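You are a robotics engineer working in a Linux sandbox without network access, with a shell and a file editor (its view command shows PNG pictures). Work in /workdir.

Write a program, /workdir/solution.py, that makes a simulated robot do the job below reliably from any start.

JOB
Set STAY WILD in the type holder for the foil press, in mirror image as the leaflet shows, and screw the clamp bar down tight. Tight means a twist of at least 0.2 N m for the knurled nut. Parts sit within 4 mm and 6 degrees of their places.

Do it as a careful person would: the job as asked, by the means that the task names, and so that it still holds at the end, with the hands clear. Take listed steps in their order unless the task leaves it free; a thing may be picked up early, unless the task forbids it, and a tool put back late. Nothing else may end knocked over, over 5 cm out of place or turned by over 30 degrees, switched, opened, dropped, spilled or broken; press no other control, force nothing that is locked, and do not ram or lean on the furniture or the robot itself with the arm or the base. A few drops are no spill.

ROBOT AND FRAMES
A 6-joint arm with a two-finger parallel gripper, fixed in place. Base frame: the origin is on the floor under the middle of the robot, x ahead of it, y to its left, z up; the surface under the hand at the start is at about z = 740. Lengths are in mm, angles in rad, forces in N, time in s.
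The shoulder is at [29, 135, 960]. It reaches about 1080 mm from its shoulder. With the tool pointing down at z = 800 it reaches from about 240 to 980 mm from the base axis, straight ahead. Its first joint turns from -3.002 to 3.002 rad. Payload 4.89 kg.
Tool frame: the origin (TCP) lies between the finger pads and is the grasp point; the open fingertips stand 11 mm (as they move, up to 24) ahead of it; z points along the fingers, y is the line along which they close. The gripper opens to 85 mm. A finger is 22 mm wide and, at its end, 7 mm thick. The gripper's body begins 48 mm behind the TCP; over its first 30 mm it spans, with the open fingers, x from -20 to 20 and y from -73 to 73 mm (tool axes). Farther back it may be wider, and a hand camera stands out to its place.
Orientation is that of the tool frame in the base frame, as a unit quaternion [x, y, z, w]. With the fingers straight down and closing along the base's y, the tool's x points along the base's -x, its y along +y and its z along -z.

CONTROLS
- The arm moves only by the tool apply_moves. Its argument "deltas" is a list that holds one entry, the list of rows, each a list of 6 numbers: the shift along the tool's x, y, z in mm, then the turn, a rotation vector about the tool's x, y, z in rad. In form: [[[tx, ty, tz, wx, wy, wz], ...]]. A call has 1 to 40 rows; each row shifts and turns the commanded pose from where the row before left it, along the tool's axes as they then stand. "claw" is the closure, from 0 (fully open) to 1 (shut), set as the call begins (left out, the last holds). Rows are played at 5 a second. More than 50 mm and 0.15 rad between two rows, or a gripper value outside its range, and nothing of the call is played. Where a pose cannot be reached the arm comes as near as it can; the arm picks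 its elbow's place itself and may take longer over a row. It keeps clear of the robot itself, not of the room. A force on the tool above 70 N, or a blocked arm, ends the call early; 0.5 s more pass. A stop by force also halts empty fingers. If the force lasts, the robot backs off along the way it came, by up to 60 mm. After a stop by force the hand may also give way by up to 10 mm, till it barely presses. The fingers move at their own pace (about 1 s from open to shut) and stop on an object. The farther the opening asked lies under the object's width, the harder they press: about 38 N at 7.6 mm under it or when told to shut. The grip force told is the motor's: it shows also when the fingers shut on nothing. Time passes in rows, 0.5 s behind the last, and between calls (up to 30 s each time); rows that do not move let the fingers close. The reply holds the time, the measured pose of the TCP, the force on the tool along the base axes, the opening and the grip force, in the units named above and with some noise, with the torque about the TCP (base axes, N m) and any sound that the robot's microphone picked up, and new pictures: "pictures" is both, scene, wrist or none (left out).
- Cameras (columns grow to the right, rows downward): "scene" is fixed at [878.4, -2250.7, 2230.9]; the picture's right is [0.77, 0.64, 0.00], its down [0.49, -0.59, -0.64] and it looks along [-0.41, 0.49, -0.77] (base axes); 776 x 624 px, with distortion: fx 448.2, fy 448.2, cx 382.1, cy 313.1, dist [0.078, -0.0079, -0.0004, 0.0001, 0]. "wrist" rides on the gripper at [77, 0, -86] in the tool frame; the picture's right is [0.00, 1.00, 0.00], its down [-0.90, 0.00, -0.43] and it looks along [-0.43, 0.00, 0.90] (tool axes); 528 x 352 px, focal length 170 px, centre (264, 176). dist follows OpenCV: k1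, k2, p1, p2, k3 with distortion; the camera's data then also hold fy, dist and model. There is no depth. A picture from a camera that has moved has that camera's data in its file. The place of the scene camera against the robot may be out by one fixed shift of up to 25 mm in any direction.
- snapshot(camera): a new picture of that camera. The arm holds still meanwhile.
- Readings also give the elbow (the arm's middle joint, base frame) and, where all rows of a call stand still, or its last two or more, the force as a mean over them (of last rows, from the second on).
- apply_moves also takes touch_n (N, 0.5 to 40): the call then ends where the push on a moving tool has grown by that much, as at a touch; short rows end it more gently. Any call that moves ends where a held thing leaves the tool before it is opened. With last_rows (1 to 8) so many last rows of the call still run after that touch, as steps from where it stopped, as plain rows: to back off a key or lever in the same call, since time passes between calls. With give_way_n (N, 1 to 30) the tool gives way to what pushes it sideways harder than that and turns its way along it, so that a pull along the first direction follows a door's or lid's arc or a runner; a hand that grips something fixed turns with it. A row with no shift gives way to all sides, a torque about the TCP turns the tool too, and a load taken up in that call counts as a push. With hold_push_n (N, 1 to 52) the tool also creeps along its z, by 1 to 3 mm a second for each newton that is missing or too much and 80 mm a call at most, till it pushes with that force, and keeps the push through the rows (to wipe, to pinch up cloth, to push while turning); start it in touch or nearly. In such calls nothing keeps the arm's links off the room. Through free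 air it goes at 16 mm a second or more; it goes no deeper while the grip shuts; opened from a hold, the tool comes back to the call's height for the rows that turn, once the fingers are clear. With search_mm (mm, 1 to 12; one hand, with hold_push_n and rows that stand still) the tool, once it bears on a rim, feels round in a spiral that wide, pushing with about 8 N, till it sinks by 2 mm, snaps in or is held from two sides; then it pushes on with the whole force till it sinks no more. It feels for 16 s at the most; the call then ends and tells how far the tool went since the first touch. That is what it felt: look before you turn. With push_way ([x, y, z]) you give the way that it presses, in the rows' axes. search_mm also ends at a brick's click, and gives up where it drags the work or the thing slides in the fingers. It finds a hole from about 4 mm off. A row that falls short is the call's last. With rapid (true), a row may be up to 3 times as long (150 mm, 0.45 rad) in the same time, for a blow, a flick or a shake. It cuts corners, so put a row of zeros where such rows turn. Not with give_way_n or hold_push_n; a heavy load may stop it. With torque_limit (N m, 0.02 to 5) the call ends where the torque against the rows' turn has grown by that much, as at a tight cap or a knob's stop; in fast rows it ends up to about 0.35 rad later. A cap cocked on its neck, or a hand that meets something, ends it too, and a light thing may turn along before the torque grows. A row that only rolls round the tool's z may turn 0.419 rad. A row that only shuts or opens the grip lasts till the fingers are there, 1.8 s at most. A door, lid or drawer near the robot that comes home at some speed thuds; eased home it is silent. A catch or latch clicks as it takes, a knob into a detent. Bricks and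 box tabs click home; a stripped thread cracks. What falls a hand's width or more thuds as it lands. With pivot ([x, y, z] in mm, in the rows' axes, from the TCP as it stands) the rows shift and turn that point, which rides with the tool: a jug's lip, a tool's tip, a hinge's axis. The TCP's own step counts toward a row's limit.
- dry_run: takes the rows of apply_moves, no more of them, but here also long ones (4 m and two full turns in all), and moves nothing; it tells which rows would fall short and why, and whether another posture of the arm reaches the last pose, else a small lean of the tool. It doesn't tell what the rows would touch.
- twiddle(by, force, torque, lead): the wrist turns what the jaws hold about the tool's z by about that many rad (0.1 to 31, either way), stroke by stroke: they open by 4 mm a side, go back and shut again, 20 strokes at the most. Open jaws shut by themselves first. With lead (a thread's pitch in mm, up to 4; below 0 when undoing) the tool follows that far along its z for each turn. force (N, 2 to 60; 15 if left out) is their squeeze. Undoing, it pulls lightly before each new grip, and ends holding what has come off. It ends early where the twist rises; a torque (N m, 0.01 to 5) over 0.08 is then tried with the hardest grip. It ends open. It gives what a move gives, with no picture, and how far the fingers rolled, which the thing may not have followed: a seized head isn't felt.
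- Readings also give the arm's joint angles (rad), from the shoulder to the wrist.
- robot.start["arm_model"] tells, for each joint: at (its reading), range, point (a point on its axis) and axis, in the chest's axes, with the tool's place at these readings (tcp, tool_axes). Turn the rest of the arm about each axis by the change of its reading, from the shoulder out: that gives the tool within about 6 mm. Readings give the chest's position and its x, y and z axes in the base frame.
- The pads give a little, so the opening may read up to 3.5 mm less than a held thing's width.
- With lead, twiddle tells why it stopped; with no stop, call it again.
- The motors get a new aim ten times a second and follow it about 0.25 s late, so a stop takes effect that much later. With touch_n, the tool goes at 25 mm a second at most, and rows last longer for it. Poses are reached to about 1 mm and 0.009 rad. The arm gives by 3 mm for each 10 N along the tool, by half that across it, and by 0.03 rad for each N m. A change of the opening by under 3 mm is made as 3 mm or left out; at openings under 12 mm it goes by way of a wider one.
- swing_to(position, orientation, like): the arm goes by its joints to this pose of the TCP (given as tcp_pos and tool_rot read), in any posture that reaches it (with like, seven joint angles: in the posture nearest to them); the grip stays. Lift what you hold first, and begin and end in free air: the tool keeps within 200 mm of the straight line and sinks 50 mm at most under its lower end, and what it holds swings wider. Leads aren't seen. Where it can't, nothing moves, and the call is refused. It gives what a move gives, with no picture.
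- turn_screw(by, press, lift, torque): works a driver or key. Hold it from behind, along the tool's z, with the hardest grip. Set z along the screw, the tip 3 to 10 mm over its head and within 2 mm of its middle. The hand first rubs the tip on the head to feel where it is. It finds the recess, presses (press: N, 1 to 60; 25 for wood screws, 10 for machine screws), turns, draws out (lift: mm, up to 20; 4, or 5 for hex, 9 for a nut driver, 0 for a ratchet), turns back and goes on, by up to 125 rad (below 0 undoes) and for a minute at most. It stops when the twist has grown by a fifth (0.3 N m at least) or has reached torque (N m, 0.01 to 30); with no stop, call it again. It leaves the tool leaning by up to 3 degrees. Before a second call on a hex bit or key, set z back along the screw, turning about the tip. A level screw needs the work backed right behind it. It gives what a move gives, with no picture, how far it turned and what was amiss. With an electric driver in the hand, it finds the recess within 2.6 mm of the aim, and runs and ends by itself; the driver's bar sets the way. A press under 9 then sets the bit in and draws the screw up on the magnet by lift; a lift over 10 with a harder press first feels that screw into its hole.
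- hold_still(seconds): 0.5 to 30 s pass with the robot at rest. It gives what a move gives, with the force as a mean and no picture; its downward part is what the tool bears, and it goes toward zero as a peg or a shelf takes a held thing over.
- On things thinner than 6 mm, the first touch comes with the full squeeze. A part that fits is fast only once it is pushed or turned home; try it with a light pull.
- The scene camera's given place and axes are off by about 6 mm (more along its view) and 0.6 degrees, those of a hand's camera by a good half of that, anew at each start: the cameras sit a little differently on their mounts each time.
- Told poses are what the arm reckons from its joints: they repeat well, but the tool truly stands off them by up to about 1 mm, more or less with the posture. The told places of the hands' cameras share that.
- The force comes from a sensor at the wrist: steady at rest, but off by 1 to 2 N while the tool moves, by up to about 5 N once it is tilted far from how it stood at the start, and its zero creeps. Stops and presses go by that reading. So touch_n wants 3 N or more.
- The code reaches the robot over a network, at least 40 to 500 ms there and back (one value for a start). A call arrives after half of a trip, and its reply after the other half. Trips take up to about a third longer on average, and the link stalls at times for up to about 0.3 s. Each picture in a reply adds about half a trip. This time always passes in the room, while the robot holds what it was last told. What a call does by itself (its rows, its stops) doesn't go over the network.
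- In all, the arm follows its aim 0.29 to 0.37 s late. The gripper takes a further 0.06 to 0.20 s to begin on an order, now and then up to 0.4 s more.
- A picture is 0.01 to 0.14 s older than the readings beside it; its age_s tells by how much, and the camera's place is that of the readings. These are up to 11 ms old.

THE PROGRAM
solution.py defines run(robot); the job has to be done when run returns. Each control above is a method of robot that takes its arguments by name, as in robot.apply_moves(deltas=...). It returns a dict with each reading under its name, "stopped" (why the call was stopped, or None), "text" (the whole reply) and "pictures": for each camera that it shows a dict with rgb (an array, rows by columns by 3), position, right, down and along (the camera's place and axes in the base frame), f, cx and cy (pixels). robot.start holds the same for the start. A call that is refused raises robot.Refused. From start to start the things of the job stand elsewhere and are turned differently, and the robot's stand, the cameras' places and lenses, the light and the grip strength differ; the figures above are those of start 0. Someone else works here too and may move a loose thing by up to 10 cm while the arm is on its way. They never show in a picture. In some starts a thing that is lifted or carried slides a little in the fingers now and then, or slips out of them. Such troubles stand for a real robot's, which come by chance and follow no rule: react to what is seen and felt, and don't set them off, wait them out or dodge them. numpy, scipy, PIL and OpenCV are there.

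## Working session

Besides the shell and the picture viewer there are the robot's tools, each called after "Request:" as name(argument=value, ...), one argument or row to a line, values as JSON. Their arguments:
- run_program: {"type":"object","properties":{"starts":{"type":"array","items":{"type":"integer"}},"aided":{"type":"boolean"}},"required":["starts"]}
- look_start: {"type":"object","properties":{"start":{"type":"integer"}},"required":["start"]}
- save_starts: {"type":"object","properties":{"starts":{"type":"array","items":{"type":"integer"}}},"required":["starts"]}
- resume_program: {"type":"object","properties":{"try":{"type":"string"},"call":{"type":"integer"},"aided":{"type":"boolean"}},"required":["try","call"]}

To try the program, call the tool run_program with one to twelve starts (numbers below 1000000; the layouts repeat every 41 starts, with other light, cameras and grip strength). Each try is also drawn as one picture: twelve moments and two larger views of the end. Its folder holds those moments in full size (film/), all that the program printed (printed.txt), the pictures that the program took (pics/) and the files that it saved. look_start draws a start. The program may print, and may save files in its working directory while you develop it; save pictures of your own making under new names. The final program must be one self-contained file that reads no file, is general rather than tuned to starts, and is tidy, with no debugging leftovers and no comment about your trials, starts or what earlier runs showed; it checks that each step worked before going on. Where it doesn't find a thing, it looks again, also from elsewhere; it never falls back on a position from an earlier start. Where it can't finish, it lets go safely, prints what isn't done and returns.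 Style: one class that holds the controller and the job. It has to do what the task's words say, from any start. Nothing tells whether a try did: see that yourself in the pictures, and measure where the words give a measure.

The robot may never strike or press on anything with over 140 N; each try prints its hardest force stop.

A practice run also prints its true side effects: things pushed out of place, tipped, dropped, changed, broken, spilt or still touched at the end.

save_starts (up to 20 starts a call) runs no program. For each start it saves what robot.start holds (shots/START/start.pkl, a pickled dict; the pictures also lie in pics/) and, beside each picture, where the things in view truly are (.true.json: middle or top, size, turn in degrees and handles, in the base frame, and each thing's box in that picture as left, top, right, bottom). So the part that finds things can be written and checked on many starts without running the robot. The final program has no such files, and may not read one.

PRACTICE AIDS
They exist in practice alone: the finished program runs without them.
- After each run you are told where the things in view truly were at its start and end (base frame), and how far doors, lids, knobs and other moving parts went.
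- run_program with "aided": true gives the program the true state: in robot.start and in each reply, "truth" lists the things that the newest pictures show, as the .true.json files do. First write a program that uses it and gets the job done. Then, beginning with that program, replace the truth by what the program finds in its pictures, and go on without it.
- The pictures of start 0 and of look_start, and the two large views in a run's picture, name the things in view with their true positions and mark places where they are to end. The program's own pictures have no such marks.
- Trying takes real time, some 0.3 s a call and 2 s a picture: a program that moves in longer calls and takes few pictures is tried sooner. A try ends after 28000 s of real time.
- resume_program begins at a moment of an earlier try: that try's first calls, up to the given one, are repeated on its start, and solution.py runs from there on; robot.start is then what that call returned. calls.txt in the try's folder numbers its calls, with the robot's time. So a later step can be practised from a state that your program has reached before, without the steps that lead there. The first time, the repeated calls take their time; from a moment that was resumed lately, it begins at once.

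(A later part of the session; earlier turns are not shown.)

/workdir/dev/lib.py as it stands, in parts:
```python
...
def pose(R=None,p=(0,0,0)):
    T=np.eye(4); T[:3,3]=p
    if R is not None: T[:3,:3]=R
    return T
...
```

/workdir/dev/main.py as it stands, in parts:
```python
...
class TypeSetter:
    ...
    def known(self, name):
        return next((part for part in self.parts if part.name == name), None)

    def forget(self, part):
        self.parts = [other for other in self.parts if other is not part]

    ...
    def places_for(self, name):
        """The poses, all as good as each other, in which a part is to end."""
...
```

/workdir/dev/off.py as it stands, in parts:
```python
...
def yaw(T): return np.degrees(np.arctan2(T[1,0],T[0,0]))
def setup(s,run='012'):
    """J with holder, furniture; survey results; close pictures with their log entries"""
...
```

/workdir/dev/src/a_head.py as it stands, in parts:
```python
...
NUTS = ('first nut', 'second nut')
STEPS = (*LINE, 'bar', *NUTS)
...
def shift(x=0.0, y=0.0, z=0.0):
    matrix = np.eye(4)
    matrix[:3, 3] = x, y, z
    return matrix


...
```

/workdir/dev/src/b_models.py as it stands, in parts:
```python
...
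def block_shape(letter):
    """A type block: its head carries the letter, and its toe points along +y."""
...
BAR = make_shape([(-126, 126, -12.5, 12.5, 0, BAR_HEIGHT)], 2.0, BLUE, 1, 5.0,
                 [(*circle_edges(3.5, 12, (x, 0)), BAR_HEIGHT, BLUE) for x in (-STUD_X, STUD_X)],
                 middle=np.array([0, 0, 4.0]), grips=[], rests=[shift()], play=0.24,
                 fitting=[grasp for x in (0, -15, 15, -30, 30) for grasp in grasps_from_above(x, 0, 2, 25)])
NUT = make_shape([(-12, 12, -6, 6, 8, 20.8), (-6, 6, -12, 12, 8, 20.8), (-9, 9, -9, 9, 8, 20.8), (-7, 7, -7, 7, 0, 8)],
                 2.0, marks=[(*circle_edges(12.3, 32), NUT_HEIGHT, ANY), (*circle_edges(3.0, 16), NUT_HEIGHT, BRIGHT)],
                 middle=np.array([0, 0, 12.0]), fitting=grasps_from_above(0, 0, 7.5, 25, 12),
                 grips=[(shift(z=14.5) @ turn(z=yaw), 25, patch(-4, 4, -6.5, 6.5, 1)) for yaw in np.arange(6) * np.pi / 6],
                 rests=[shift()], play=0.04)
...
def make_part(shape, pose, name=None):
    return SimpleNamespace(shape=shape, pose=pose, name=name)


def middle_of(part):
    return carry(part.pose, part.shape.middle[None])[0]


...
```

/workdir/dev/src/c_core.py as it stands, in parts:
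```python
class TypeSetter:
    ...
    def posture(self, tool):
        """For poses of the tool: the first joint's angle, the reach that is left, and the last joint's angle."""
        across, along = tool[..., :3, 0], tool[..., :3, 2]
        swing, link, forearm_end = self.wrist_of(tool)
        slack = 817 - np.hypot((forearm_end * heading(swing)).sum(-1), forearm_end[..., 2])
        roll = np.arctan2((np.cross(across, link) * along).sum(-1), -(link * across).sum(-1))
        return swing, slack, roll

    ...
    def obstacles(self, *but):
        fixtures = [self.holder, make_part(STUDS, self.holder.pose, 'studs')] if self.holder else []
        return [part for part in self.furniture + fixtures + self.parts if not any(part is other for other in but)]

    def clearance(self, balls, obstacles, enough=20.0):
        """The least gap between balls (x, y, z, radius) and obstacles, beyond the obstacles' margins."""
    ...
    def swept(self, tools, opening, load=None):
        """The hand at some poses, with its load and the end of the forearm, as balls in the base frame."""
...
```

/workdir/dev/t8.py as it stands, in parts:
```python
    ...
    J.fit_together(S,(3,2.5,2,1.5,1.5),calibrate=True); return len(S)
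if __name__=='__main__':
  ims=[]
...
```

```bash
            self.check_hold(self.move(shift(z=15) @ self.tool, step=4, look=True))
        raise Mishap('the part does not go onto the studs')

    def set_bar(self):
        place = self.hover_over('bar', 45)
        self.lower_onto_studs(place, 4.5)
        self.let_go(34)
        self.check_place(make_part(BAR, place, 'bar'), self.back_off(60))

    def set_nut(self, name):
        """Sets the held nut on its stud, runs it down and tightens it."""
        place = self.hover_over(name, 35)
        self.lower_onto_studs(place, 4.0)
        grasp = self.held_grasp()
        self.held = None
        for _ in range(6):
            left = (inverse(place) @ self.tool @ inverse(grasp.tool))[2, 3]
            self.read(self.robot.twiddle(by=float(np.clip(2 * np.pi * (left + 1), 6, 31)), force=15, torque=0.08, lead=1.0))
            self.note('twiddle', left, self.opening, self.reply['stopped'], self.reply['text'].split('\n')[-3:])
            if 'twist' in self.reply['text'] or left < 0.5:
                break
        torque = self.tighten(place)
        self.back_off(50)
        if torque < TIGHT:
            raise Mishap('the nut is not tight')
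        self.parts.append(make_part(NUT, place, name))
        self.done.append(name)

    def tighten(self, place):
        """Turns a nut on with the hardest grip, and returns the greatest twist that it bore."""
        most = 0.0
        for _ in range(4):
            tool = self.leaned(place @ NUT.fitting[0].tool @ turn(z=0), place[:3, 3], 0.1)
            tool = tool @ turn(z=-0.6 - self.posture(tool)[2])
            self.move(placed(tool, np.r_[self.tool[:2, 3], tool[2, 3]]), step=4, opening=36)
            self.move(opening=0)
            self.read(self.robot.hold_still(seconds=0.5))
            zero = self.reply['wrist_torque'][2]
            trace = []
            for _ in range(30):
                self.read(self.robot.apply_moves(deltas=[[[0, 0, 0, 0, 0, 0.03]]]))
                trace.append(round(self.reply['wrist_torque'][2] - zero, 2))
                most = max(most, self.reply['wrist_torque'][2] - zero)
                if most > 1.6 * TIGHT:
                    break
            self.note('tighten', self.opening, zero, trace)
            self.move(opening=36)
            if most > 1.25 * TIGHT:
                break
        return most

    # ------------------------------------------------------------ the job

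    def recover(self):
        """After a mishap: puts down what the hand still holds, frees the hand, and forgets what may have moved."""
        self.read(self.robot.apply_moves(deltas=[[[0.0] * 6]]))
        if self.held and self.opening > self.held.width - 4:
            self.move(shift(z=HOVER) @ self.tool, step=10)
            self.put_down(self.held.shape.rests)
            return
        self.held = None
        if self.reply['finger_force'] > 5:
            self.move(opening=self.opening + 8)
        self.back_off()
        self.forget(self.in_doubt)

    def install(self, name):
        """Finds a part and brings it to its place, trying again where something goes wrong."""
        upset = False
        for _ in range(12):
            try:
                if upset:
                    self.recover()
                    upset = False
                part = self.known(name)
                approach = part and self.direct_approach(part)
                if part is None:
                    self.take_stock()
                elif approach is None:
                    self.rearrange(part)
                else:
                    self.pick(part, approach)
                    if name in NUTS:
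                        self.set_nut(name)
                    elif name == 'bar':
                        self.set_bar()
                    else:
                        self.set_block(name)
                    return
            except Mishap as mishap:
                print(f'{name}: {mishap}')
                self.note('MISHAP', name, mishap)
                upset = True
        raise RuntimeError(f'{name} could not be put in its place')

    def run(self):
        try:
            self.find_holder()
            for name in STEPS:
                self.install(name)
            self.move(shift(z=80) @ self.tool)
            print('The line is set and the clamp bar is screwed down.')
        except (RuntimeError, Mishap, self.robot.Refused) as trouble:
            print(f'Stopped: {trouble}. Not done: {", ".join(name for name in STEPS if name not in self.done)}.')
            raise
EOF
python - <<'EOF'
s=open('src/a_head.py').read()
s=s.replace("import itertools\n","import itertools\nfrom contextlib import contextmanager\n")
open('src/a_head.py','w').write(s)
s=open('src/b_models.py').read()
s=s.replace('''    return SimpleNamespace(boxes=boxes, margin=margin''','''    return Thing(boxes=boxes, margin=margin''').replace("return SimpleNamespace(shape=shape, pose=pose, name=name)","return Thing(shape=shape, pose=pose, name=name)")
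s=s.replace("Thing(","SimpleNamespace(")
open('src/b_models.py','w').write(s)
s=open('src/g_plan.py').read()
s=s.replace("if part.shape in (TOTE, LEAFLET)]","if part.name in ('tote', 'leaflet')]").replace("if other.shape not in (BOARD, TABLE_TOP)]","if other.name not in ('board', 'table')]")
open('src/g_plan.py','w').write(s)
s=open('src/c_core.py').read()
s=s.replace("        self.held = None\n        self.read(robot.start)","        self.held = self.in_doubt = None\n        self.read(robot.start)")
s=s.replace('''    def feel(self, target, step=4.0, force=4.0, **options):''','''    def feel(self, target, step=4.0, force=4.0, **options):''')
open('src/c_core.py','w').write(s)
EOF
echo 'def dev(J): J.run()' > d2.py; ./build.sh d2.py
cat > t13.py <<'EOF'
from off import *
from t8 import NAME,recal
for s in [int(a) for a in sys.argv[1:]] or STARTS:
    J,L,d,close,_=setup(s); T=truth(L); J.note=lambda *a:None
    f=f'cache_parts_{s}.pkl'
    if not os.path.exists(f):
        recal(J,d,close)
        for b in d['b']: J.add_block(J.read_block(b+12*UP,good_views(J,b+12*UP,close),LINE))
        pickle.dump([(p.name,p.pose) for p in J.parts],open(f,'wb'))
    J.parts=[make_part(block_shape(n),p,n) for n,p in pickle.load(open(f,'rb'))]
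    J.parts+=[make_part(NUT,shift(*p),n) for (p,v),n in zip(d['n'],NUTS)]+[make_part(BAR,shift(z=16)@d['bar'],'bar')]
    out=[]
    for n in STEPS:
        p=J.known(n); t0=time.time()
        if n in LINE and length(np.array(T[NAME[n]]['centre'][:2])-p.pose[:2,3])>13: out.append('WRONG '+n)
        a=J.direct_approach(p)
        if a: out.append(f'{n}{a.opening-a.grasp.width:.0f}')
        else:
            r=J.detour(p,p.shape.rests)
            out.append(f'[{n} tilt {np.degrees(np.arccos(p.pose[2,2])):.0f} r {length(p.pose[:2,3]-J.shoulder[:2]):.0f} '+('NONE' if not r else f'merit {r[0].grasp.merit:.1f} w{r[0].grasp.width:.0f}+{r[0].opening-r[0].grasp.width:.0f} tool {np.degrees(np.arccos(-r[0].tool[2,2])):.0f} rest {r[1][2,2]:.0f}')+f' {time.time()-t0:.1f}s]')
        J.forget(p)
    print(s,' '.join(out))
EOF
python t13.py 1 2 3 4 5 6 > o8.txt 2>&1 & python t13.py 9 10 11 15 18 23; wait; cat o8.txt
```

```text
9 S20 T20 A20 [Y tilt 90 r 805 merit -4.0 w28+20 tool 52 rest 1 0.5s] *20 W20 I20 [L tilt 90 r 884 merit -1.6 w23+20 tool 0 rest 0 2.1s] D20 bar20 first nut20 second nut20
10 S20 T20 A20 Y20 [* tilt 90 r 686 merit -4.4 w28+20 tool 45 rest 1 0.6s] W20 I20 L20 D20 bar20 first nut20 second nut20
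11 [S tilt 20 r 833 merit -0.8 w19+20 tool 15 rest 1 0.5s] T20 A20 Y20 [* tilt 0 r 820 merit -0.2 w25+20 tool 0 rest 1 0.4s] W20 I20 [L tilt 0 r 928 merit -0.3 w17+20 tool 2 rest 1 0.3s] D20 bar20 first nut20 second nut20
15 S20 T20 A20 Y20 *20 [W tilt 16 r 946 merit -3.8 w28+20 tool 30 rest 0 1.9s] [I tilt 0 r 779 merit 0.0 w28+20 tool 0 rest 1 0.4s] [L tilt 13 r 933 merit -0.6 w17+20 tool 3 rest 1 0.8s] D20 bar20 first nut20 second nut20
18 [S tilt 90 r 923 merit -0.7 w23+9 tool 7 rest 0 4.5s] T20 A20 Y20 [* tilt 90 r 695 merit -4.4 w28+20 tool 45 rest 1 0.6s] W20 I20 [L tilt 0 r 1026 merit -4.7 w28+20 tool 45 rest 0 1.7s] D20 bar20 first nut20 second nut20
23 [S tilt 0 r 987 NONE 1.7s] T20 A20 [Y tilt 90 r 693 merit -3.4 w28+20 tool 60 rest 1 0.5s] [* tilt 18 r 763 merit -0.4 w25+20 tool 4 rest 1 0.4s] W20 I20 L20 D20 bar20 first nut20 second nut20
1 [S tilt 0 r 942 merit -1.5 w28+20 tool 8 rest 1 0.9s] T20 A20 Y20 *20 W20 I20 L20 D20 bar20 first nut20 second nut20
2 S20 [T tilt 0 r 847 merit -0.3 w20+20 tool 0 rest 1 0.5s] A20 Y20 *20 W20 I20 [L tilt 18 r 925 merit -0.8 w17+20 tool 16 rest 1 0.4s] D20 bar20 first nut20 second nut20
3 [S tilt 90 r 944 merit -2.3 w23+20 tool 15 rest 0 5.8s] T20 A20 Y20 *20 W20 I20 [L tilt 0 r 998 merit -1.3 w17+20 tool 31 rest 1 0.8s] D20 bar20 first nut20 second nut20
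4 [S tilt 90 r 871 merit -0.4 w23+20 tool 7 rest 0 1.5s] T20 [A tilt 0 r 667 merit -0.3 w23+20 tool 0 rest 1 0.4s] [Y tilt 19 r 805 merit -5.2 w28+20 tool 55 rest 0 2.8s] *20 W20 I20 L20 D20 bar20 first nut20 second nut20
5 [S tilt 0 r 980 merit -3.1 w28+20 tool 30 rest 0 1.6s] T20 A20 [Y tilt 23 r 864 merit -1.3 w22+20 tool 37 rest 1 1.5s] *20 W20 I20 L20 D20 bar20 first nut20 second nut20
6 [S tilt 0 r 955 merit -0.7 w19+20 tool 15 rest 1 0.6s] T20 A20 [Y tilt 90 r 712 merit -4.3 w28+20 tool 30 rest 1 0.5s] *20 [W tilt 14 r 816 merit -0.5 w30+20 tool 14 rest 1 0.5s] I20 [L tilt 0 r 992 merit -4.7 w28+20 tool 45 rest 0 1.7s] [D tilt 22 r 889 NONE 1.4s] bar20 first nut20 second nut20
```

```bash
cd /workdir/dev; cat > t14.py <<'EOF'
from off import *
def load(s,upto):
    J,L,d,close,_=setup(s); J.note=lambda *a:None
    J.parts=[make_part(block_shape(n),p,n) for n,p in pickle.load(open(f'cache_parts_{s}.pkl','rb'))]
    J.parts+=[make_part(NUT,shift(*p),n) for (p,v),n in zip(d['n'],NUTS)]+[make_part(BAR,shift(z=16)@d['bar'],'bar')]
    for n in STEPS[:STEPS.index(upto)]: J.forget(J.known(n))
    return J,J.known(upto)
def why(J,tools,opening,but=None): return [(o.name,round(float(g),1)) for o in J.obstacles(but) for g in [J.clearance(J.swept(tools,opening),[o])] if g<5]
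if __name__=='__main__':
  for s,n in ((15,'I'),(2,'T'),(4,'A'),(11,'*'),(6,'D'),(23,'S'),(6,'L')):
    J,p=load(s,n); print(s,n,middle_of(p),yaw(p.pose))
    for g in p.shape.fitting:
        t=p.pose@g.tool; u=J.places_for(n)[0]@g.tool
        print('  pick',np.round(J.posture(t),2),why(J,[t],37,p),'goal',np.round(J.posture(u),2),why(J,[u,shift(z=40)@u],42))
EOF
python t14.py
```

```text
15 I [761.4  337.68 757.45] 14.290799588830087
  pick [  0.27 153.57  -3.12] [] goal [ 0.82 53.18  0.03] [('holder', 3.1)]
  pick [  0.27 153.57   0.02] [] goal [ 0.82 53.18 -3.11] [('holder', 3.1)]
2 T [872.42 235.62 757.57] -140.82557290360432
  pick [ 0.13 77.47 -0.56] [('I', -3.4)] goal [  0.52 110.99  -2.89] [('holder', 3.1)]
  pick [ 0.13 77.47  2.58] [('I', -3.4)] goal [  0.52 110.99   0.25] [('holder', 3.1)]
4 A [627.17 354.89 757.29] 119.5861190672875
  pick [  0.36 255.84   1.41] [('second nut', -3.7)] goal [  0.79 236.39   1.79] [('holder', 3.1)]
  pick [  0.36 255.84  -1.73] [('second nut', -3.7)] goal [  0.79 236.39  -1.35] [('holder', 3.1)]
11 * [ 85.29 820.02 758.18] -111.2313695451938
  pick [  1.38 103.9    0.18] [('tote', -4.0)] goal [  0.8  293.95  -1.04] [('holder', 3.1)]
  pick [  1.38 103.9   -2.96] [('tote', -4.0)] goal [  0.8  293.95   2.1 ] [('holder', 3.1)]
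6 D [251.79 870.22 756.53] -98.49310793485705
  pick [  1.3  -29.64  -0.12] [('tote', -41.6)] goal [  0.64 211.93   2.58] [('holder', 3.1)]
  pick [  1.3  -29.64   3.02] [('tote', -41.6)] goal [  0.64 211.93  -0.56] [('holder', 3.1)]
23 S [343.41 948.01 751.12] 157.09709532296867
  pick [  1.14 -66.83   1.54] [('tote', -9.4)] goal [  0.52 236.8   -1.79] [('holder', 3.1)]
  pick [  1.14 -66.83  -1.6 ] [('tote', -0.1)] goal [  0.52 236.8    1.35] [('holder', 3.1)]
6 L [461.85 906.55 749.92] -94.84543402842003
  pick [  1.02 -70.49  -0.46] [] goal [  0.65 195.9    2.59] [('holder', 3.1)]
  pick [  1.02 -70.49   2.68] [] goal [  0.65 195.9   -0.55] [('holder', 3.1)]
```

```bash
cd /workdir; ls; ls dev dev/src; wc -l dev/src/*.py; cat dev/build.sh; cat dev/tail.py; cat dev/d2.py
```

```text
__pycache__
dev
pics
runs
shots
solution.py
start0
dev:
a.png
b.png
blk19.pkl
build.sh
cache_012_1.pkl
cache_012_10.pkl
cache_012_11.pkl
cache_012_15.pkl
cache_012_18.pkl
cache_012_2.pkl
cache_012_23.pkl
cache_012_3.pkl
cache_012_4.pkl
cache_012_5.pkl
cache_012_6.pkl
cache_012_9.pkl
cache_parts_1.pkl
cache_parts_10.pkl
cache_parts_11.pkl
cache_parts_15.pkl
cache_parts_18.pkl
cache_parts_2.pkl
cache_parts_23.pkl
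cache_parts_3.pkl
cache_parts_4.pkl
cache_parts_5.pkl
cache_parts_6.pkl
cache_parts_9.pkl
d1.py
d2.py
e1.py
e2.py
e3.py
geo.py
hand.py
he19.npy
l0.png
l1.png
l10.png
l11.png
l2.png
l3.png
l4.png
l5.png
l6.png
l7.png
l8.png
l9.png
lib.py
m.png
m0.png
m1.png
m2.png
m_block.py
m_holder.py
main.py
met.py
ms.png
o8.txt
off.py
src
t1.py
t10.py
t11.py
t12.py
t13.py
t14.py
t2.py
t3.py
t4.py
t5.py
t6.py
t7.py
t8.py
t9.py
tail.py

dev/src:
a_head.py
b_models.py
c_core.py
d_survey.py
e_spots.py
f_ident.py
g_plan.py
h_job.py
  149 dev/src/a_head.py
  263 dev/src/b_models.py
  269 dev/src/c_core.py
  118 dev/src/d_survey.py
  101 dev/src/e_spots.py
  161 dev/src/f_ident.py
  128 dev/src/g_plan.py
  289 dev/src/h_job.py
 1478 total
#!/bin/bash
cd /workdir/dev; cat src/[a-y]_*.py > main.py; cat main.py tail.py $1 > ../solution.py; python -m py_compile ../solution.py


# ---- development logger
import pickle, time, traceback
class Recorder:
    def __init__(s, robot):
        s._r = robot; s.Refused = robot.Refused; s.log = []; s.start = s._keep('start', {}, robot.start)
    def _keep(s, name, args, reply):
        l = {k: v for k, v in reply.items()}; l['call'] = name; l['args'] = args
        if l.get('pictures'): l['pictures'] = {k: v for k, v in l['pictures'].items() if k == 'wrist'}
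        s.log.append(l); return {k: v for k, v in reply.items() if k != 'truth'}
    def __getattr__(s, name):
        return lambda **a: s._keep(name, a, getattr(s._r, name)(**a))
def run(robot):
    np.set_printoptions(precision=2, suppress=True, linewidth=220, legacy='1.25')
    rec = Recorder(robot); out = open('out.txt', 'w')
    def note(self, *w):
        print('%4d %6.1f' % (len(rec.log) - 1, rec.log[-1]['t']), *[round(float(x), 2) if isinstance(x, (float, np.floating)) else x for x in w], file=out, flush=True)
    TypeSetter.note = note
    J = TypeSetter(rec); t0 = time.process_time()
    try: dev(J)
    except Exception: traceback.print_exc(file=out); print('CRASH', traceback.format_exc()[-300:])
    finally:
        J.note('cpu', time.process_time() - t0); pickle.dump(rec.log, open('log.pkl', 'wb'))
def dev(J): J.run()
```

```bash
cd /workdir/dev/src; cat a_head.py b_models.py
```

```text
"""Sets STAY WILD in the foil type holder and screws the clamp bar down.

The hand camera maps the table and is calibrated on the holder's red rail. Each part is found by
fitting a model of its edges to pictures, and a small planner picks a grasp that is free both where
the part lies and where it is to go; a part that lies badly is first stood up on a free spot.
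Lengths are in mm, angles in rad, and poses are 4 x 4 matrices in the base frame.
"""
import itertools
from contextlib import contextmanager
from functools import lru_cache
from types import SimpleNamespace

import cv2
import numpy as np
from scipy.optimize import linear_sum_assignment, minimize
from scipy.spatial.transform import Rotation

TABLE = 740.0
LINE = 'STAY*WILD'
WIDTH = dict(zip(LINE, (19, 20, 23, 22, 25, 30, 13, 17, 21)))
NUTS = ('first nut', 'second nut')
STEPS = (*LINE, 'bar', *NUTS)
TIGHT = 0.2

# The holder's frame: origin under its middle, red rail towards -y. The line reads from +x to -x.
FLOOR, RAIL_TOP, LEDGE_TOP, STUD_TOP = 13.2, 19.8, 22.0, 43.0
POCKET_END, POCKET_FRONT, POCKET_BACK = 96.6, -22.65, 15.0
STUD_X, STUD_Y = 112.5, 20.2
BLOCK_HEIGHT, BAR_HEIGHT, NUT_HEIGHT, BOARD_HEIGHT = 23.0, 8.0, 21.0, 8.0
LEAFLET_LEAN, TOTE_HEIGHT = np.radians(30), 60.0

FULL_OPENING = 85.0
HOVER = 40.0
MOST_TILT = np.radians(61)
MAP_PIXEL, MAP_SIZE = 2.0, (760, 480)
UP = np.array([0.0, 0.0, 1.0])

# How far a fit may move a thing: along its x, y, z and about them.
LOOSE = np.array([20, 20, 20, 0.5, 0.5, 0.5])
LEVEL = np.array([20, 20, 0.01, 1e-4, 1e-4, 0.5])

# Colour channels, as weights on the logarithms of red, green and blue.
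ANY, BRIGHT, RED, BRASS, BLUE = range(5)
CHANNELS = np.array([[0, 0, 0], [0.4, 0.4, 0.2], [1, -1, 0], [0.3, 0.7, -1], [-1, 0, 1]], np.float32)


class Mishap(Exception):
    """A step went wrong and is to be tried again."""


# ---------------------------------------------------------------- geometry

def shift(x=0.0, y=0.0, z=0.0):
    matrix = np.eye(4)
    matrix[:3, 3] = x, y, z
    return matrix


def turn(x=0.0, y=0.0, z=0.0):
    matrix = np.eye(4)
    matrix[:3, :3] = Rotation.from_rotvec([x, y, z]).as_matrix()
    return matrix


def placed(pose, position):
    """The pose's orientation at another position."""
    return shift(*(position - pose[:3, 3])) @ pose


def swung(pose, pivot, rotation):
    """The pose turned about a point by a rotation vector."""
    return shift(*pivot) @ turn(*rotation) @ shift(*-pivot) @ pose


def inverse(pose):
    return np.linalg.inv(pose)


def carry(pose, points):
    """Points given in the frame of a pose, or of a stack of poses, in the outer frame."""
    return points @ np.swapaxes(pose[..., :3, :3], -1, -2) + pose[..., None, :3, 3]


def twist(pose):
    """A pose as its shift and its rotation vector."""
    return np.r_[pose[:3, 3], Rotation.from_matrix(pose[:3, :3]).as_rotvec()]


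def untwist(values):
    return shift(*values[:3]) @ turn(*values[3:])


def apart(one, other):
    """The distance and the angle between two poses."""
    step = twist(inverse(one) @ other)
    return length(step[:3]), length(step[3:])


def length(vectors):
    return np.linalg.norm(vectors, axis=-1)


def unit(vectors):
    return vectors / (length(vectors)[..., None] + 1e-9)


def turn_onto(start, end):
    """The shortest rotation vector that takes one direction to another."""
    axis = np.cross(start, end)
    return unit(axis) * np.arctan2(length(axis), start @ end)


def heading(angle):
    return np.stack([np.cos(angle), np.sin(angle), np.zeros_like(angle)], -1)


def pointing_down(yaw):
    """A tool that points down, with its camera towards the heading yaw."""
    return turn(z=yaw) @ turn(x=np.pi)


def spread(low, high, spacing):
    """The middles of equal steps that cover a span."""
    count = max(1, round(abs(high - low) / spacing))
    return low + (np.arange(count) + 0.5) / count * (high - low)


def patch(x0, x1, y0, y1, spacing=2.0):
    return np.array(list(itertools.product(spread(x0, x1, spacing), spread(y0, y1, spacing))))


def ring(radius, count, centre=(0, 0), start=0.0, end=2 * np.pi):
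    """Points on a circle, or on an ellipse if radius is a pair."""
    return centre + np.multiply(radius, heading(np.linspace(start, end, count, endpoint=False))[:, :2])


def box_distance(points, boxes):
    """How far points are outside the nearest of some boxes; negative inside."""
    excess = np.maximum(boxes[:, 0] - points[..., None, :], points[..., None, :] - boxes[:, 1])
    return (length(np.maximum(excess, 0)) + np.minimum(excess.max(-1), 0)).min(-1)


def ray_entry(origin, rays, boxes):
    """Where rays enter each box, in lengths of the ray; infinite where they miss it."""
    planes = (boxes - origin) / (rays[:, None, None] + 1e-9)
    entry, leave = planes.min(2).max(-1), planes.max(2).min(-1)
    return np.where((entry < leave) & (leave > 0), entry, np.inf)


# ---------------------------------------------------------------- model of the hand

def camera_mount():
    return shift(77.2, 0, -86.2) @ turn(y=-0.4468) @ turn(z=np.pi / 2)


def tip_ahead(opening):
    """How far the fingertips stand ahead of the TCP."""
    return -33.15 + np.sqrt(57.15 ** 2 - (opening / 2 - 6.2) ** 2)


def hand_prisms(opening):
    """The fingers and the palm in the tool's frame, each as its half width in x and its outline in y, z."""
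    y, z, share = opening / 2, tip_ahead(opening), opening / FULL_OPENING
    finger = [(11, [(y, z), (y + 7, z), (y + 7, z - 38), (y, z - 38)]),
              (8, [(y + 7, z - 3), (y + 12, z - 5), (y + 14, z - 38), (y + 7, z - 38)]),
              (14, [(y + 1, z - 38), (y + 22, z - 35), (y + 29, z - 42), (y + 29, z - 50), (y + 1, z - 50)]),
              (20, [(y + 1, z - 44), (y + 28, z - 46), (63 + 8 * share, -62 - 20 * share), (55, -88), (8, -88),
                    (4, -60)])]
    return ([(half, np.array(outline) * (side, 1)) for half, outline in finger for side in (1, -1)]
            + [(20, np.array([(-25, -47), (25, -47), (42, -85), (-42, -85)]))])


@lru_cache(None)
def hand_balls(opening):
    """The hand, its camera and the wrist as balls (x, y, z, radius)."""
    balls = [(88, 0, -97, 24), (58, 0, -105, 20), (-40, -10, -94, 24), (-40, 10, -94, 24),
             (0, 0, -110, 42), (0, 0, -150, 44), (0, 0, -195, 50), (0, 0, -245, 55)]
    for half, outline in hand_prisms(opening):
        spacing, radius = (5.5, 0) if half < 12 else (13, 3)
        for start, end in zip(outline, np.roll(outline, 1, 0)):
            steps = np.linspace(start, end, int(np.ceil(length(end - start) / spacing)), endpoint=False)
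            across = np.linspace(-half, half, round(2 * half / spacing) + 1)
            balls += [(x, y, z, radius) for x in across for y, z in steps]
    return np.array(balls)


def project(lens, points):
    """Pixels of points that are given in the camera's frame."""
    return points[..., :2] / np.maximum(points[..., 2:], 8) * lens.f + lens.centre


def free_pixels(lens, camera_in_tool, opening):
    """How far each pixel is from the hand and from the picture's border."""
    free = np.zeros(lens.size, np.uint8)
    free[1:-1, 1:-1] = 1
    for half, outline in hand_prisms(opening):
        corners = np.array([(x, y, z) for x in (-half, half) for y, z in outline])
        pixels = project(lens, carry(inverse(camera_in_tool), corners))
        cv2.fillConvexPoly(free, cv2.convexHull(np.round(pixels).astype(np.int32)), 0)
    return cv2.distanceTransform(free, cv2.DIST_L2, 3)


# ---------------------------------------------------------------- models of the things

def glyph_mask(letter, scale=8):
    """A block's raised letter as seen from above; rows run along y, and both axes start at -20 mm."""
    def mirrored(half):
        return half + [(-x, y) for x, y in reversed(half)]

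    def pixels(points):
        return np.round((np.asarray(points) + 20) * scale).astype(np.int32)

    def bowl(radii):
        return ring(radii, 25, (2.2, -4.1), np.pi / 2, 1.54 * np.pi).tolist()

    low, high = -15.6, 7.5
    star = [(0, -5.2) + radius * heading(np.pi * (0.5 + k / 5))[:2] for k, radius in enumerate((11.5, 5.1) * 5)]
    outlines = {
        'T': [mirrored([(2.35, low), (2.35, 2.8), (8.7, 2.8), (8.7, high)])],
        'A': [mirrored([(3.7, -11.5), (5.2, low), (10.3, low), (2.5, high)]), mirrored([(2.1, -6.7), (0, 0.2)])],
        'Y': [mirrored([(2.4, low), (2.4, -6.2), (9.8, high), (4.3, high), (0, -0.9)])],
        '*': [star],
        'W': [mirrored([(0, -1.7), (3.2, low), (8, low), (13.3, high), (8.8, high), (5.6, -6), (2.6, high)])],
        'I': [mirrored([(5.2, low), (5.2, -11), (2.4, -11), (2.4, 2.6), (5.2, 2.6), (5.2, high)])],
        'L': [[(-7.2, low), (7.2, low), (7.2, high), (2.5, high), (2.5, -10.8), (-7.2, -10.8)]],
        'D': [bowl((11.2, 11.6)) + [(9.2, low), (9.2, high)], bowl((6.3, 6.8)) + [(4.7, -10.9), (4.7, 2.7)]],
    }
    mask = np.zeros((40 * scale, 40 * scale), np.uint8)
    if letter in outlines:
        return cv2.fillPoly(mask, [pixels(outline) for outline in outlines[letter]], 1)
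    spine = np.vstack([ring((5.7, 4.6), 24, (0, 0.6), 2.6, -np.pi / 2),
                       ring((5.7, 4.6), 24, (0, -8.6), np.pi / 2, 5.85)])
    return cv2.polylines(mask, [pixels(spine)], False, 1, round(4.7 * scale))


def glyph_edges(letter, scale=8):
    """Points on a letter's outline, and the directions that lead into the letter."""
    mask = glyph_mask(letter, scale)
    contours, _ = cv2.findContours(mask, cv2.RETR_LIST, cv2.CHAIN_APPROX_NONE)
    column, row = np.vstack([contour[::2 * scale, 0] for contour in contours]).T
    rise_y, rise_x = np.gradient(cv2.GaussianBlur(mask.astype(np.float32), (0, 0), scale / 2))
    return np.c_[column, row] / scale - 20, unit(np.c_[rise_x[row, column], rise_y[row, column]])


def circle_edges(radius, count, centre=(0, 0)):
    return ring(radius, count, centre), ring(1, count)


def make_shape(boxes, margin, colour=ANY, coloured=1, spacing=None, marks=(), **more):
    """A rigid thing made of boxes (x0, x1, y0, y1, z0, z1), with sample points on its edges.

    The first `coloured` boxes stand out in the channel `colour`. A mark is an outline on a level
    face: (points, directions in which its channel rises, height, channel).
    """
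    boxes = np.array(boxes, float).reshape(-1, 3, 2).transpose(0, 2, 1)
    rows = []
    for box, axis, i, j in itertools.product(boxes if spacing else (), range(3), range(2), range(2)):
        for value in spread(box[0, axis], box[1, axis], spacing):
            point = np.roll([value, box[i, (axis + 1) % 3], box[j, (axis + 2) % 3]], axis)
            rows.append([*point, *np.eye(3)[axis], 0, 0, 0, colour])
    for points, rises, height, channel in marks:
        rows += [[*p, height, -r[1], r[0], 0, *r, 0, channel] for p, r in zip(points, rises)]
    rows = np.array(rows).reshape(-1, 10)
    return SimpleNamespace(boxes=boxes, margin=margin, coloured=coloured, points=rows[:, :3], tangents=rows[:, 3:6],
                           rises=rows[:, 6:9], channels=rows[:, 9].astype(int), **more)


def grasps_from_above(x, y, tips, width, turns=2):
    """Grasps of an upright thing, with the fingertips at some height above its base."""
    return [make_grasp(shift(x, y, tips + tip_ahead(width)) @ pointing_down(yaw), width)
            for yaw in np.arange(turns) * 2 * np.pi / turns]


def make_grasp(tool, width, merit=0.0):
    """A way to hold a thing: the tool's pose in the thing's frame, and the width between the fingers."""
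    return SimpleNamespace(tool=tool, width=width, merit=merit)


# A loose thing's shape also has:
#   fitting  the grasps with which it can be put in its place,
#   grips    its pairs of faces: a frame whose y runs from one to the other, their distance, and points (x, z) on them,
#   rests    the ways in which it may be put down, the best first,
#   play     how far the fingers may be out of line with the faces that they close on.

@lru_cache(None)
def block_shape(letter):
    """A type block: its head carries the letter, and its toe points along +y."""
    half = WIDTH[letter] / 2
    grips = [(shift(0, -4, 10), 28, patch(-half, half, -2, 10, 1)),
             (shift(0, -4, 10) @ turn(z=np.pi / 2), 2 * half, patch(-14, 14, -10, 10, 1)),
             (shift(0, -4, 11.5) @ turn(x=np.pi / 2), 23, patch(3 - half, half - 3, -11, 11, 1))]
    rests = [shift(), shift(z=half) @ turn(y=np.pi / 2), shift(z=half) @ turn(y=-np.pi / 2)]
    return make_shape([(-half, half, -18, 10, 0, 20), (-half, half, 10, 18, 0, 8)], 2.0, BRASS, 2, 3.0,
                      [(*glyph_edges(letter), BLOCK_HEIGHT, BRIGHT)], middle=np.array([0, -2, 10.0]),
                      fitting=grasps_from_above(min(0, half - 12.5), -4, 11, 28), grips=grips, rests=rests, play=0.04)


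BAR = make_shape([(-126, 126, -12.5, 12.5, 0, BAR_HEIGHT)], 2.0, BLUE, 1, 5.0,
                 [(*circle_edges(3.5, 12, (x, 0)), BAR_HEIGHT, BLUE) for x in (-STUD_X, STUD_X)],
                 middle=np.array([0, 0, 4.0]), grips=[], rests=[shift()], play=0.24,
                 fitting=[grasp for x in (0, -15, 15, -30, 30) for grasp in grasps_from_above(x, 0, 2, 25)])
NUT = make_shape([(-12, 12, -6, 6, 8, 20.8), (-6, 6, -12, 12, 8, 20.8), (-9, 9, -9, 9, 8, 20.8), (-7, 7, -7, 7, 0, 8)],
                 2.0, marks=[(*circle_edges(12.3, 32), NUT_HEIGHT, ANY), (*circle_edges(3.0, 16), NUT_HEIGHT, BRIGHT)],
                 middle=np.array([0, 0, 12.0]), fitting=grasps_from_above(0, 0, 7.5, 25, 12),
                 grips=[(shift(z=14.5) @ turn(z=yaw), 25, patch(-4, 4, -6.5, 6.5, 1)) for yaw in np.arange(6) * np.pi / 6],
                 rests=[shift()], play=0.04)
HOLDER = make_shape([(-130, 130, -33.2, POCKET_FRONT, FLOOR, RAIL_TOP), (-130, 130, -35, 35, 0, FLOOR),
                     (-130, -POCKET_END, POCKET_FRONT, POCKET_BACK, FLOOR, LEDGE_TOP),
                     (POCKET_END, 130, POCKET_FRONT, POCKET_BACK, FLOOR, LEDGE_TOP),
                     (-130, 130, POCKET_BACK, 35, FLOOR, LEDGE_TOP)], 0.5, RED, 1, 4.0)
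STUDS = make_shape([(x - 3, x + 3, STUD_Y - 3, STUD_Y + 3, 0, STUD_TOP) for x in (-STUD_X, STUD_X)], 1.5)
BOARD = make_shape([(-131, 131, -101, 101, 0, BOARD_HEIGHT)], 1.5)
TOTE = make_shape([(-125, 125, -230, 230, 0, TOTE_HEIGHT), (-100, 100, -205, 205, 0, 115)], 3.0)
LEAFLET = make_shape([(-210, 210, 0, 306, -170, 0)], 6.0)
TABLE_TOP = make_shape([(-3000, 3000, -3000, 3000, -50, 0)], 1.5)
LUMP = make_shape([(-22, 22, -22, 22, 0, 38)], 2.0)


def make_part(shape, pose, name=None):
    return SimpleNamespace(shape=shape, pose=pose, name=name)


def middle_of(part):
    return carry(part.pose, part.shape.middle[None])[0]


def lowest_of(part):
    corners = [corner for box in part.shape.boxes for corner in itertools.product(*box.T)]
    return carry(part.pose, np.array(corners))[:, 2].min()


def lean_of(part):
    """How far a part is from lying flat on one of its sides."""
    return np.arccos(min(np.abs(part.pose[2, :3]).max(), 1))


def levelled(part):
    """The part turned about its middle so that it lies flat."""
    k = np.abs(part.pose[2, :3]).argmax()
    rotation = turn_onto(part.pose[:3, k] * np.sign(part.pose[2, k]), UP)
    return make_part(part.shape, swung(part.pose, middle_of(part), rotation), part.name)


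def sliding_give(normal, off_plane=0.2):
    """How far a fit may move a thing that slides on a plane, whose normal is given in the thing's frame."""
    return np.r_[off_plane + 5 * (1 - normal ** 2), 1e-4 + 0.3 * normal ** 2]


# ---------------------------------------------------------------- pictures and maps

def sample(image, pixels):
    pixels = np.atleast_2d(pixels).astype(np.float32)
    if pixels.ndim == 2:
        return sample(image, pixels[:, None])[:, 0]
    return cv2.remap(image, pixels, None, cv2.INTER_LINEAR)


def channels_of(rgb):
    return np.log(rgb + 6) @ CHANNELS.T


def ramp(values, low, high):
    return np.clip((values - low) / (high - low), 0, 1)


def edge_strength(rgb):
    logs = np.log(rgb + 10)
    return np.sqrt((cv2.Sobel(logs, -1, 1, 0) ** 2 + cv2.Sobel(logs, -1, 0, 1) ** 2).mean(-1, keepdims=True)) / 8


def peaks(image, floor, distance):
    """The local maxima above a floor as (column, row), strongest first, that keep a distance from each other."""
    rows, columns = np.nonzero((image == cv2.dilate(image, np.ones((5, 5)))) & (image > floor))
    found = []
    for k in np.argsort(-image[rows, columns]):
        peak = np.array([columns[k], rows[k]], float)
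        if all(length(peak - other) > distance for other in found):
            found.append(peak)
    return found


def match_pattern(frame, pattern, half_turn=False):
    """The best level pose of a pattern on a map, and its score.

    frame is the pose of the map's first pixel. The pattern lists (layer, points, weight): the
    mean of the layer over the points counts with that weight.
    """
    radius = int(max(length(points).max() for _, points, _ in pattern) / MAP_PIXEL / 2) + 2
    layers = {id(layer): cv2.pyrDown(layer) for layer, _, _ in pattern}

    def turned(points, angle):
        return points @ turn(z=angle)[:2, :2].T / MAP_PIXEL

    def loss(values):
        return -sum(weight * sample(layer, values[:2] + turned(points, values[2] / 50)).mean()
                    for layer, points, weight in pattern)

    starts = []
    for angle in np.arange(0, np.pi if half_turn else 2 * np.pi, np.radians(3)):
        kernels = {key: np.zeros((2 * radius + 1,) * 2, np.float32) for key in layers}
        for layer, points, weight in pattern:
            column, row = np.round(turned(points, angle) / 2 + radius).astype(int).T
            np.add.at(kernels[id(layer)], (row, column), weight / len(points))
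        scores = sum(cv2.filter2D(layers[key], -1, kernels[key], borderType=cv2.BORDER_CONSTANT) for key in layers)
        _, score, _, (column, row) = cv2.minMaxLoc(scores)
        starts.append((score, 2.0 * column, 2.0 * row, 50 * angle))
    start = np.array(max(starts)[1:])
    best = minimize(loss, start, method='Nelder-Mead',
                    options=dict(initial_simplex=start + 2 * np.eye(4, 3), xatol=0.1, fatol=1e-3))
    return frame @ shift(*best.x[:2] * MAP_PIXEL) @ turn(z=best.x[2] / 50), -best.fun
```

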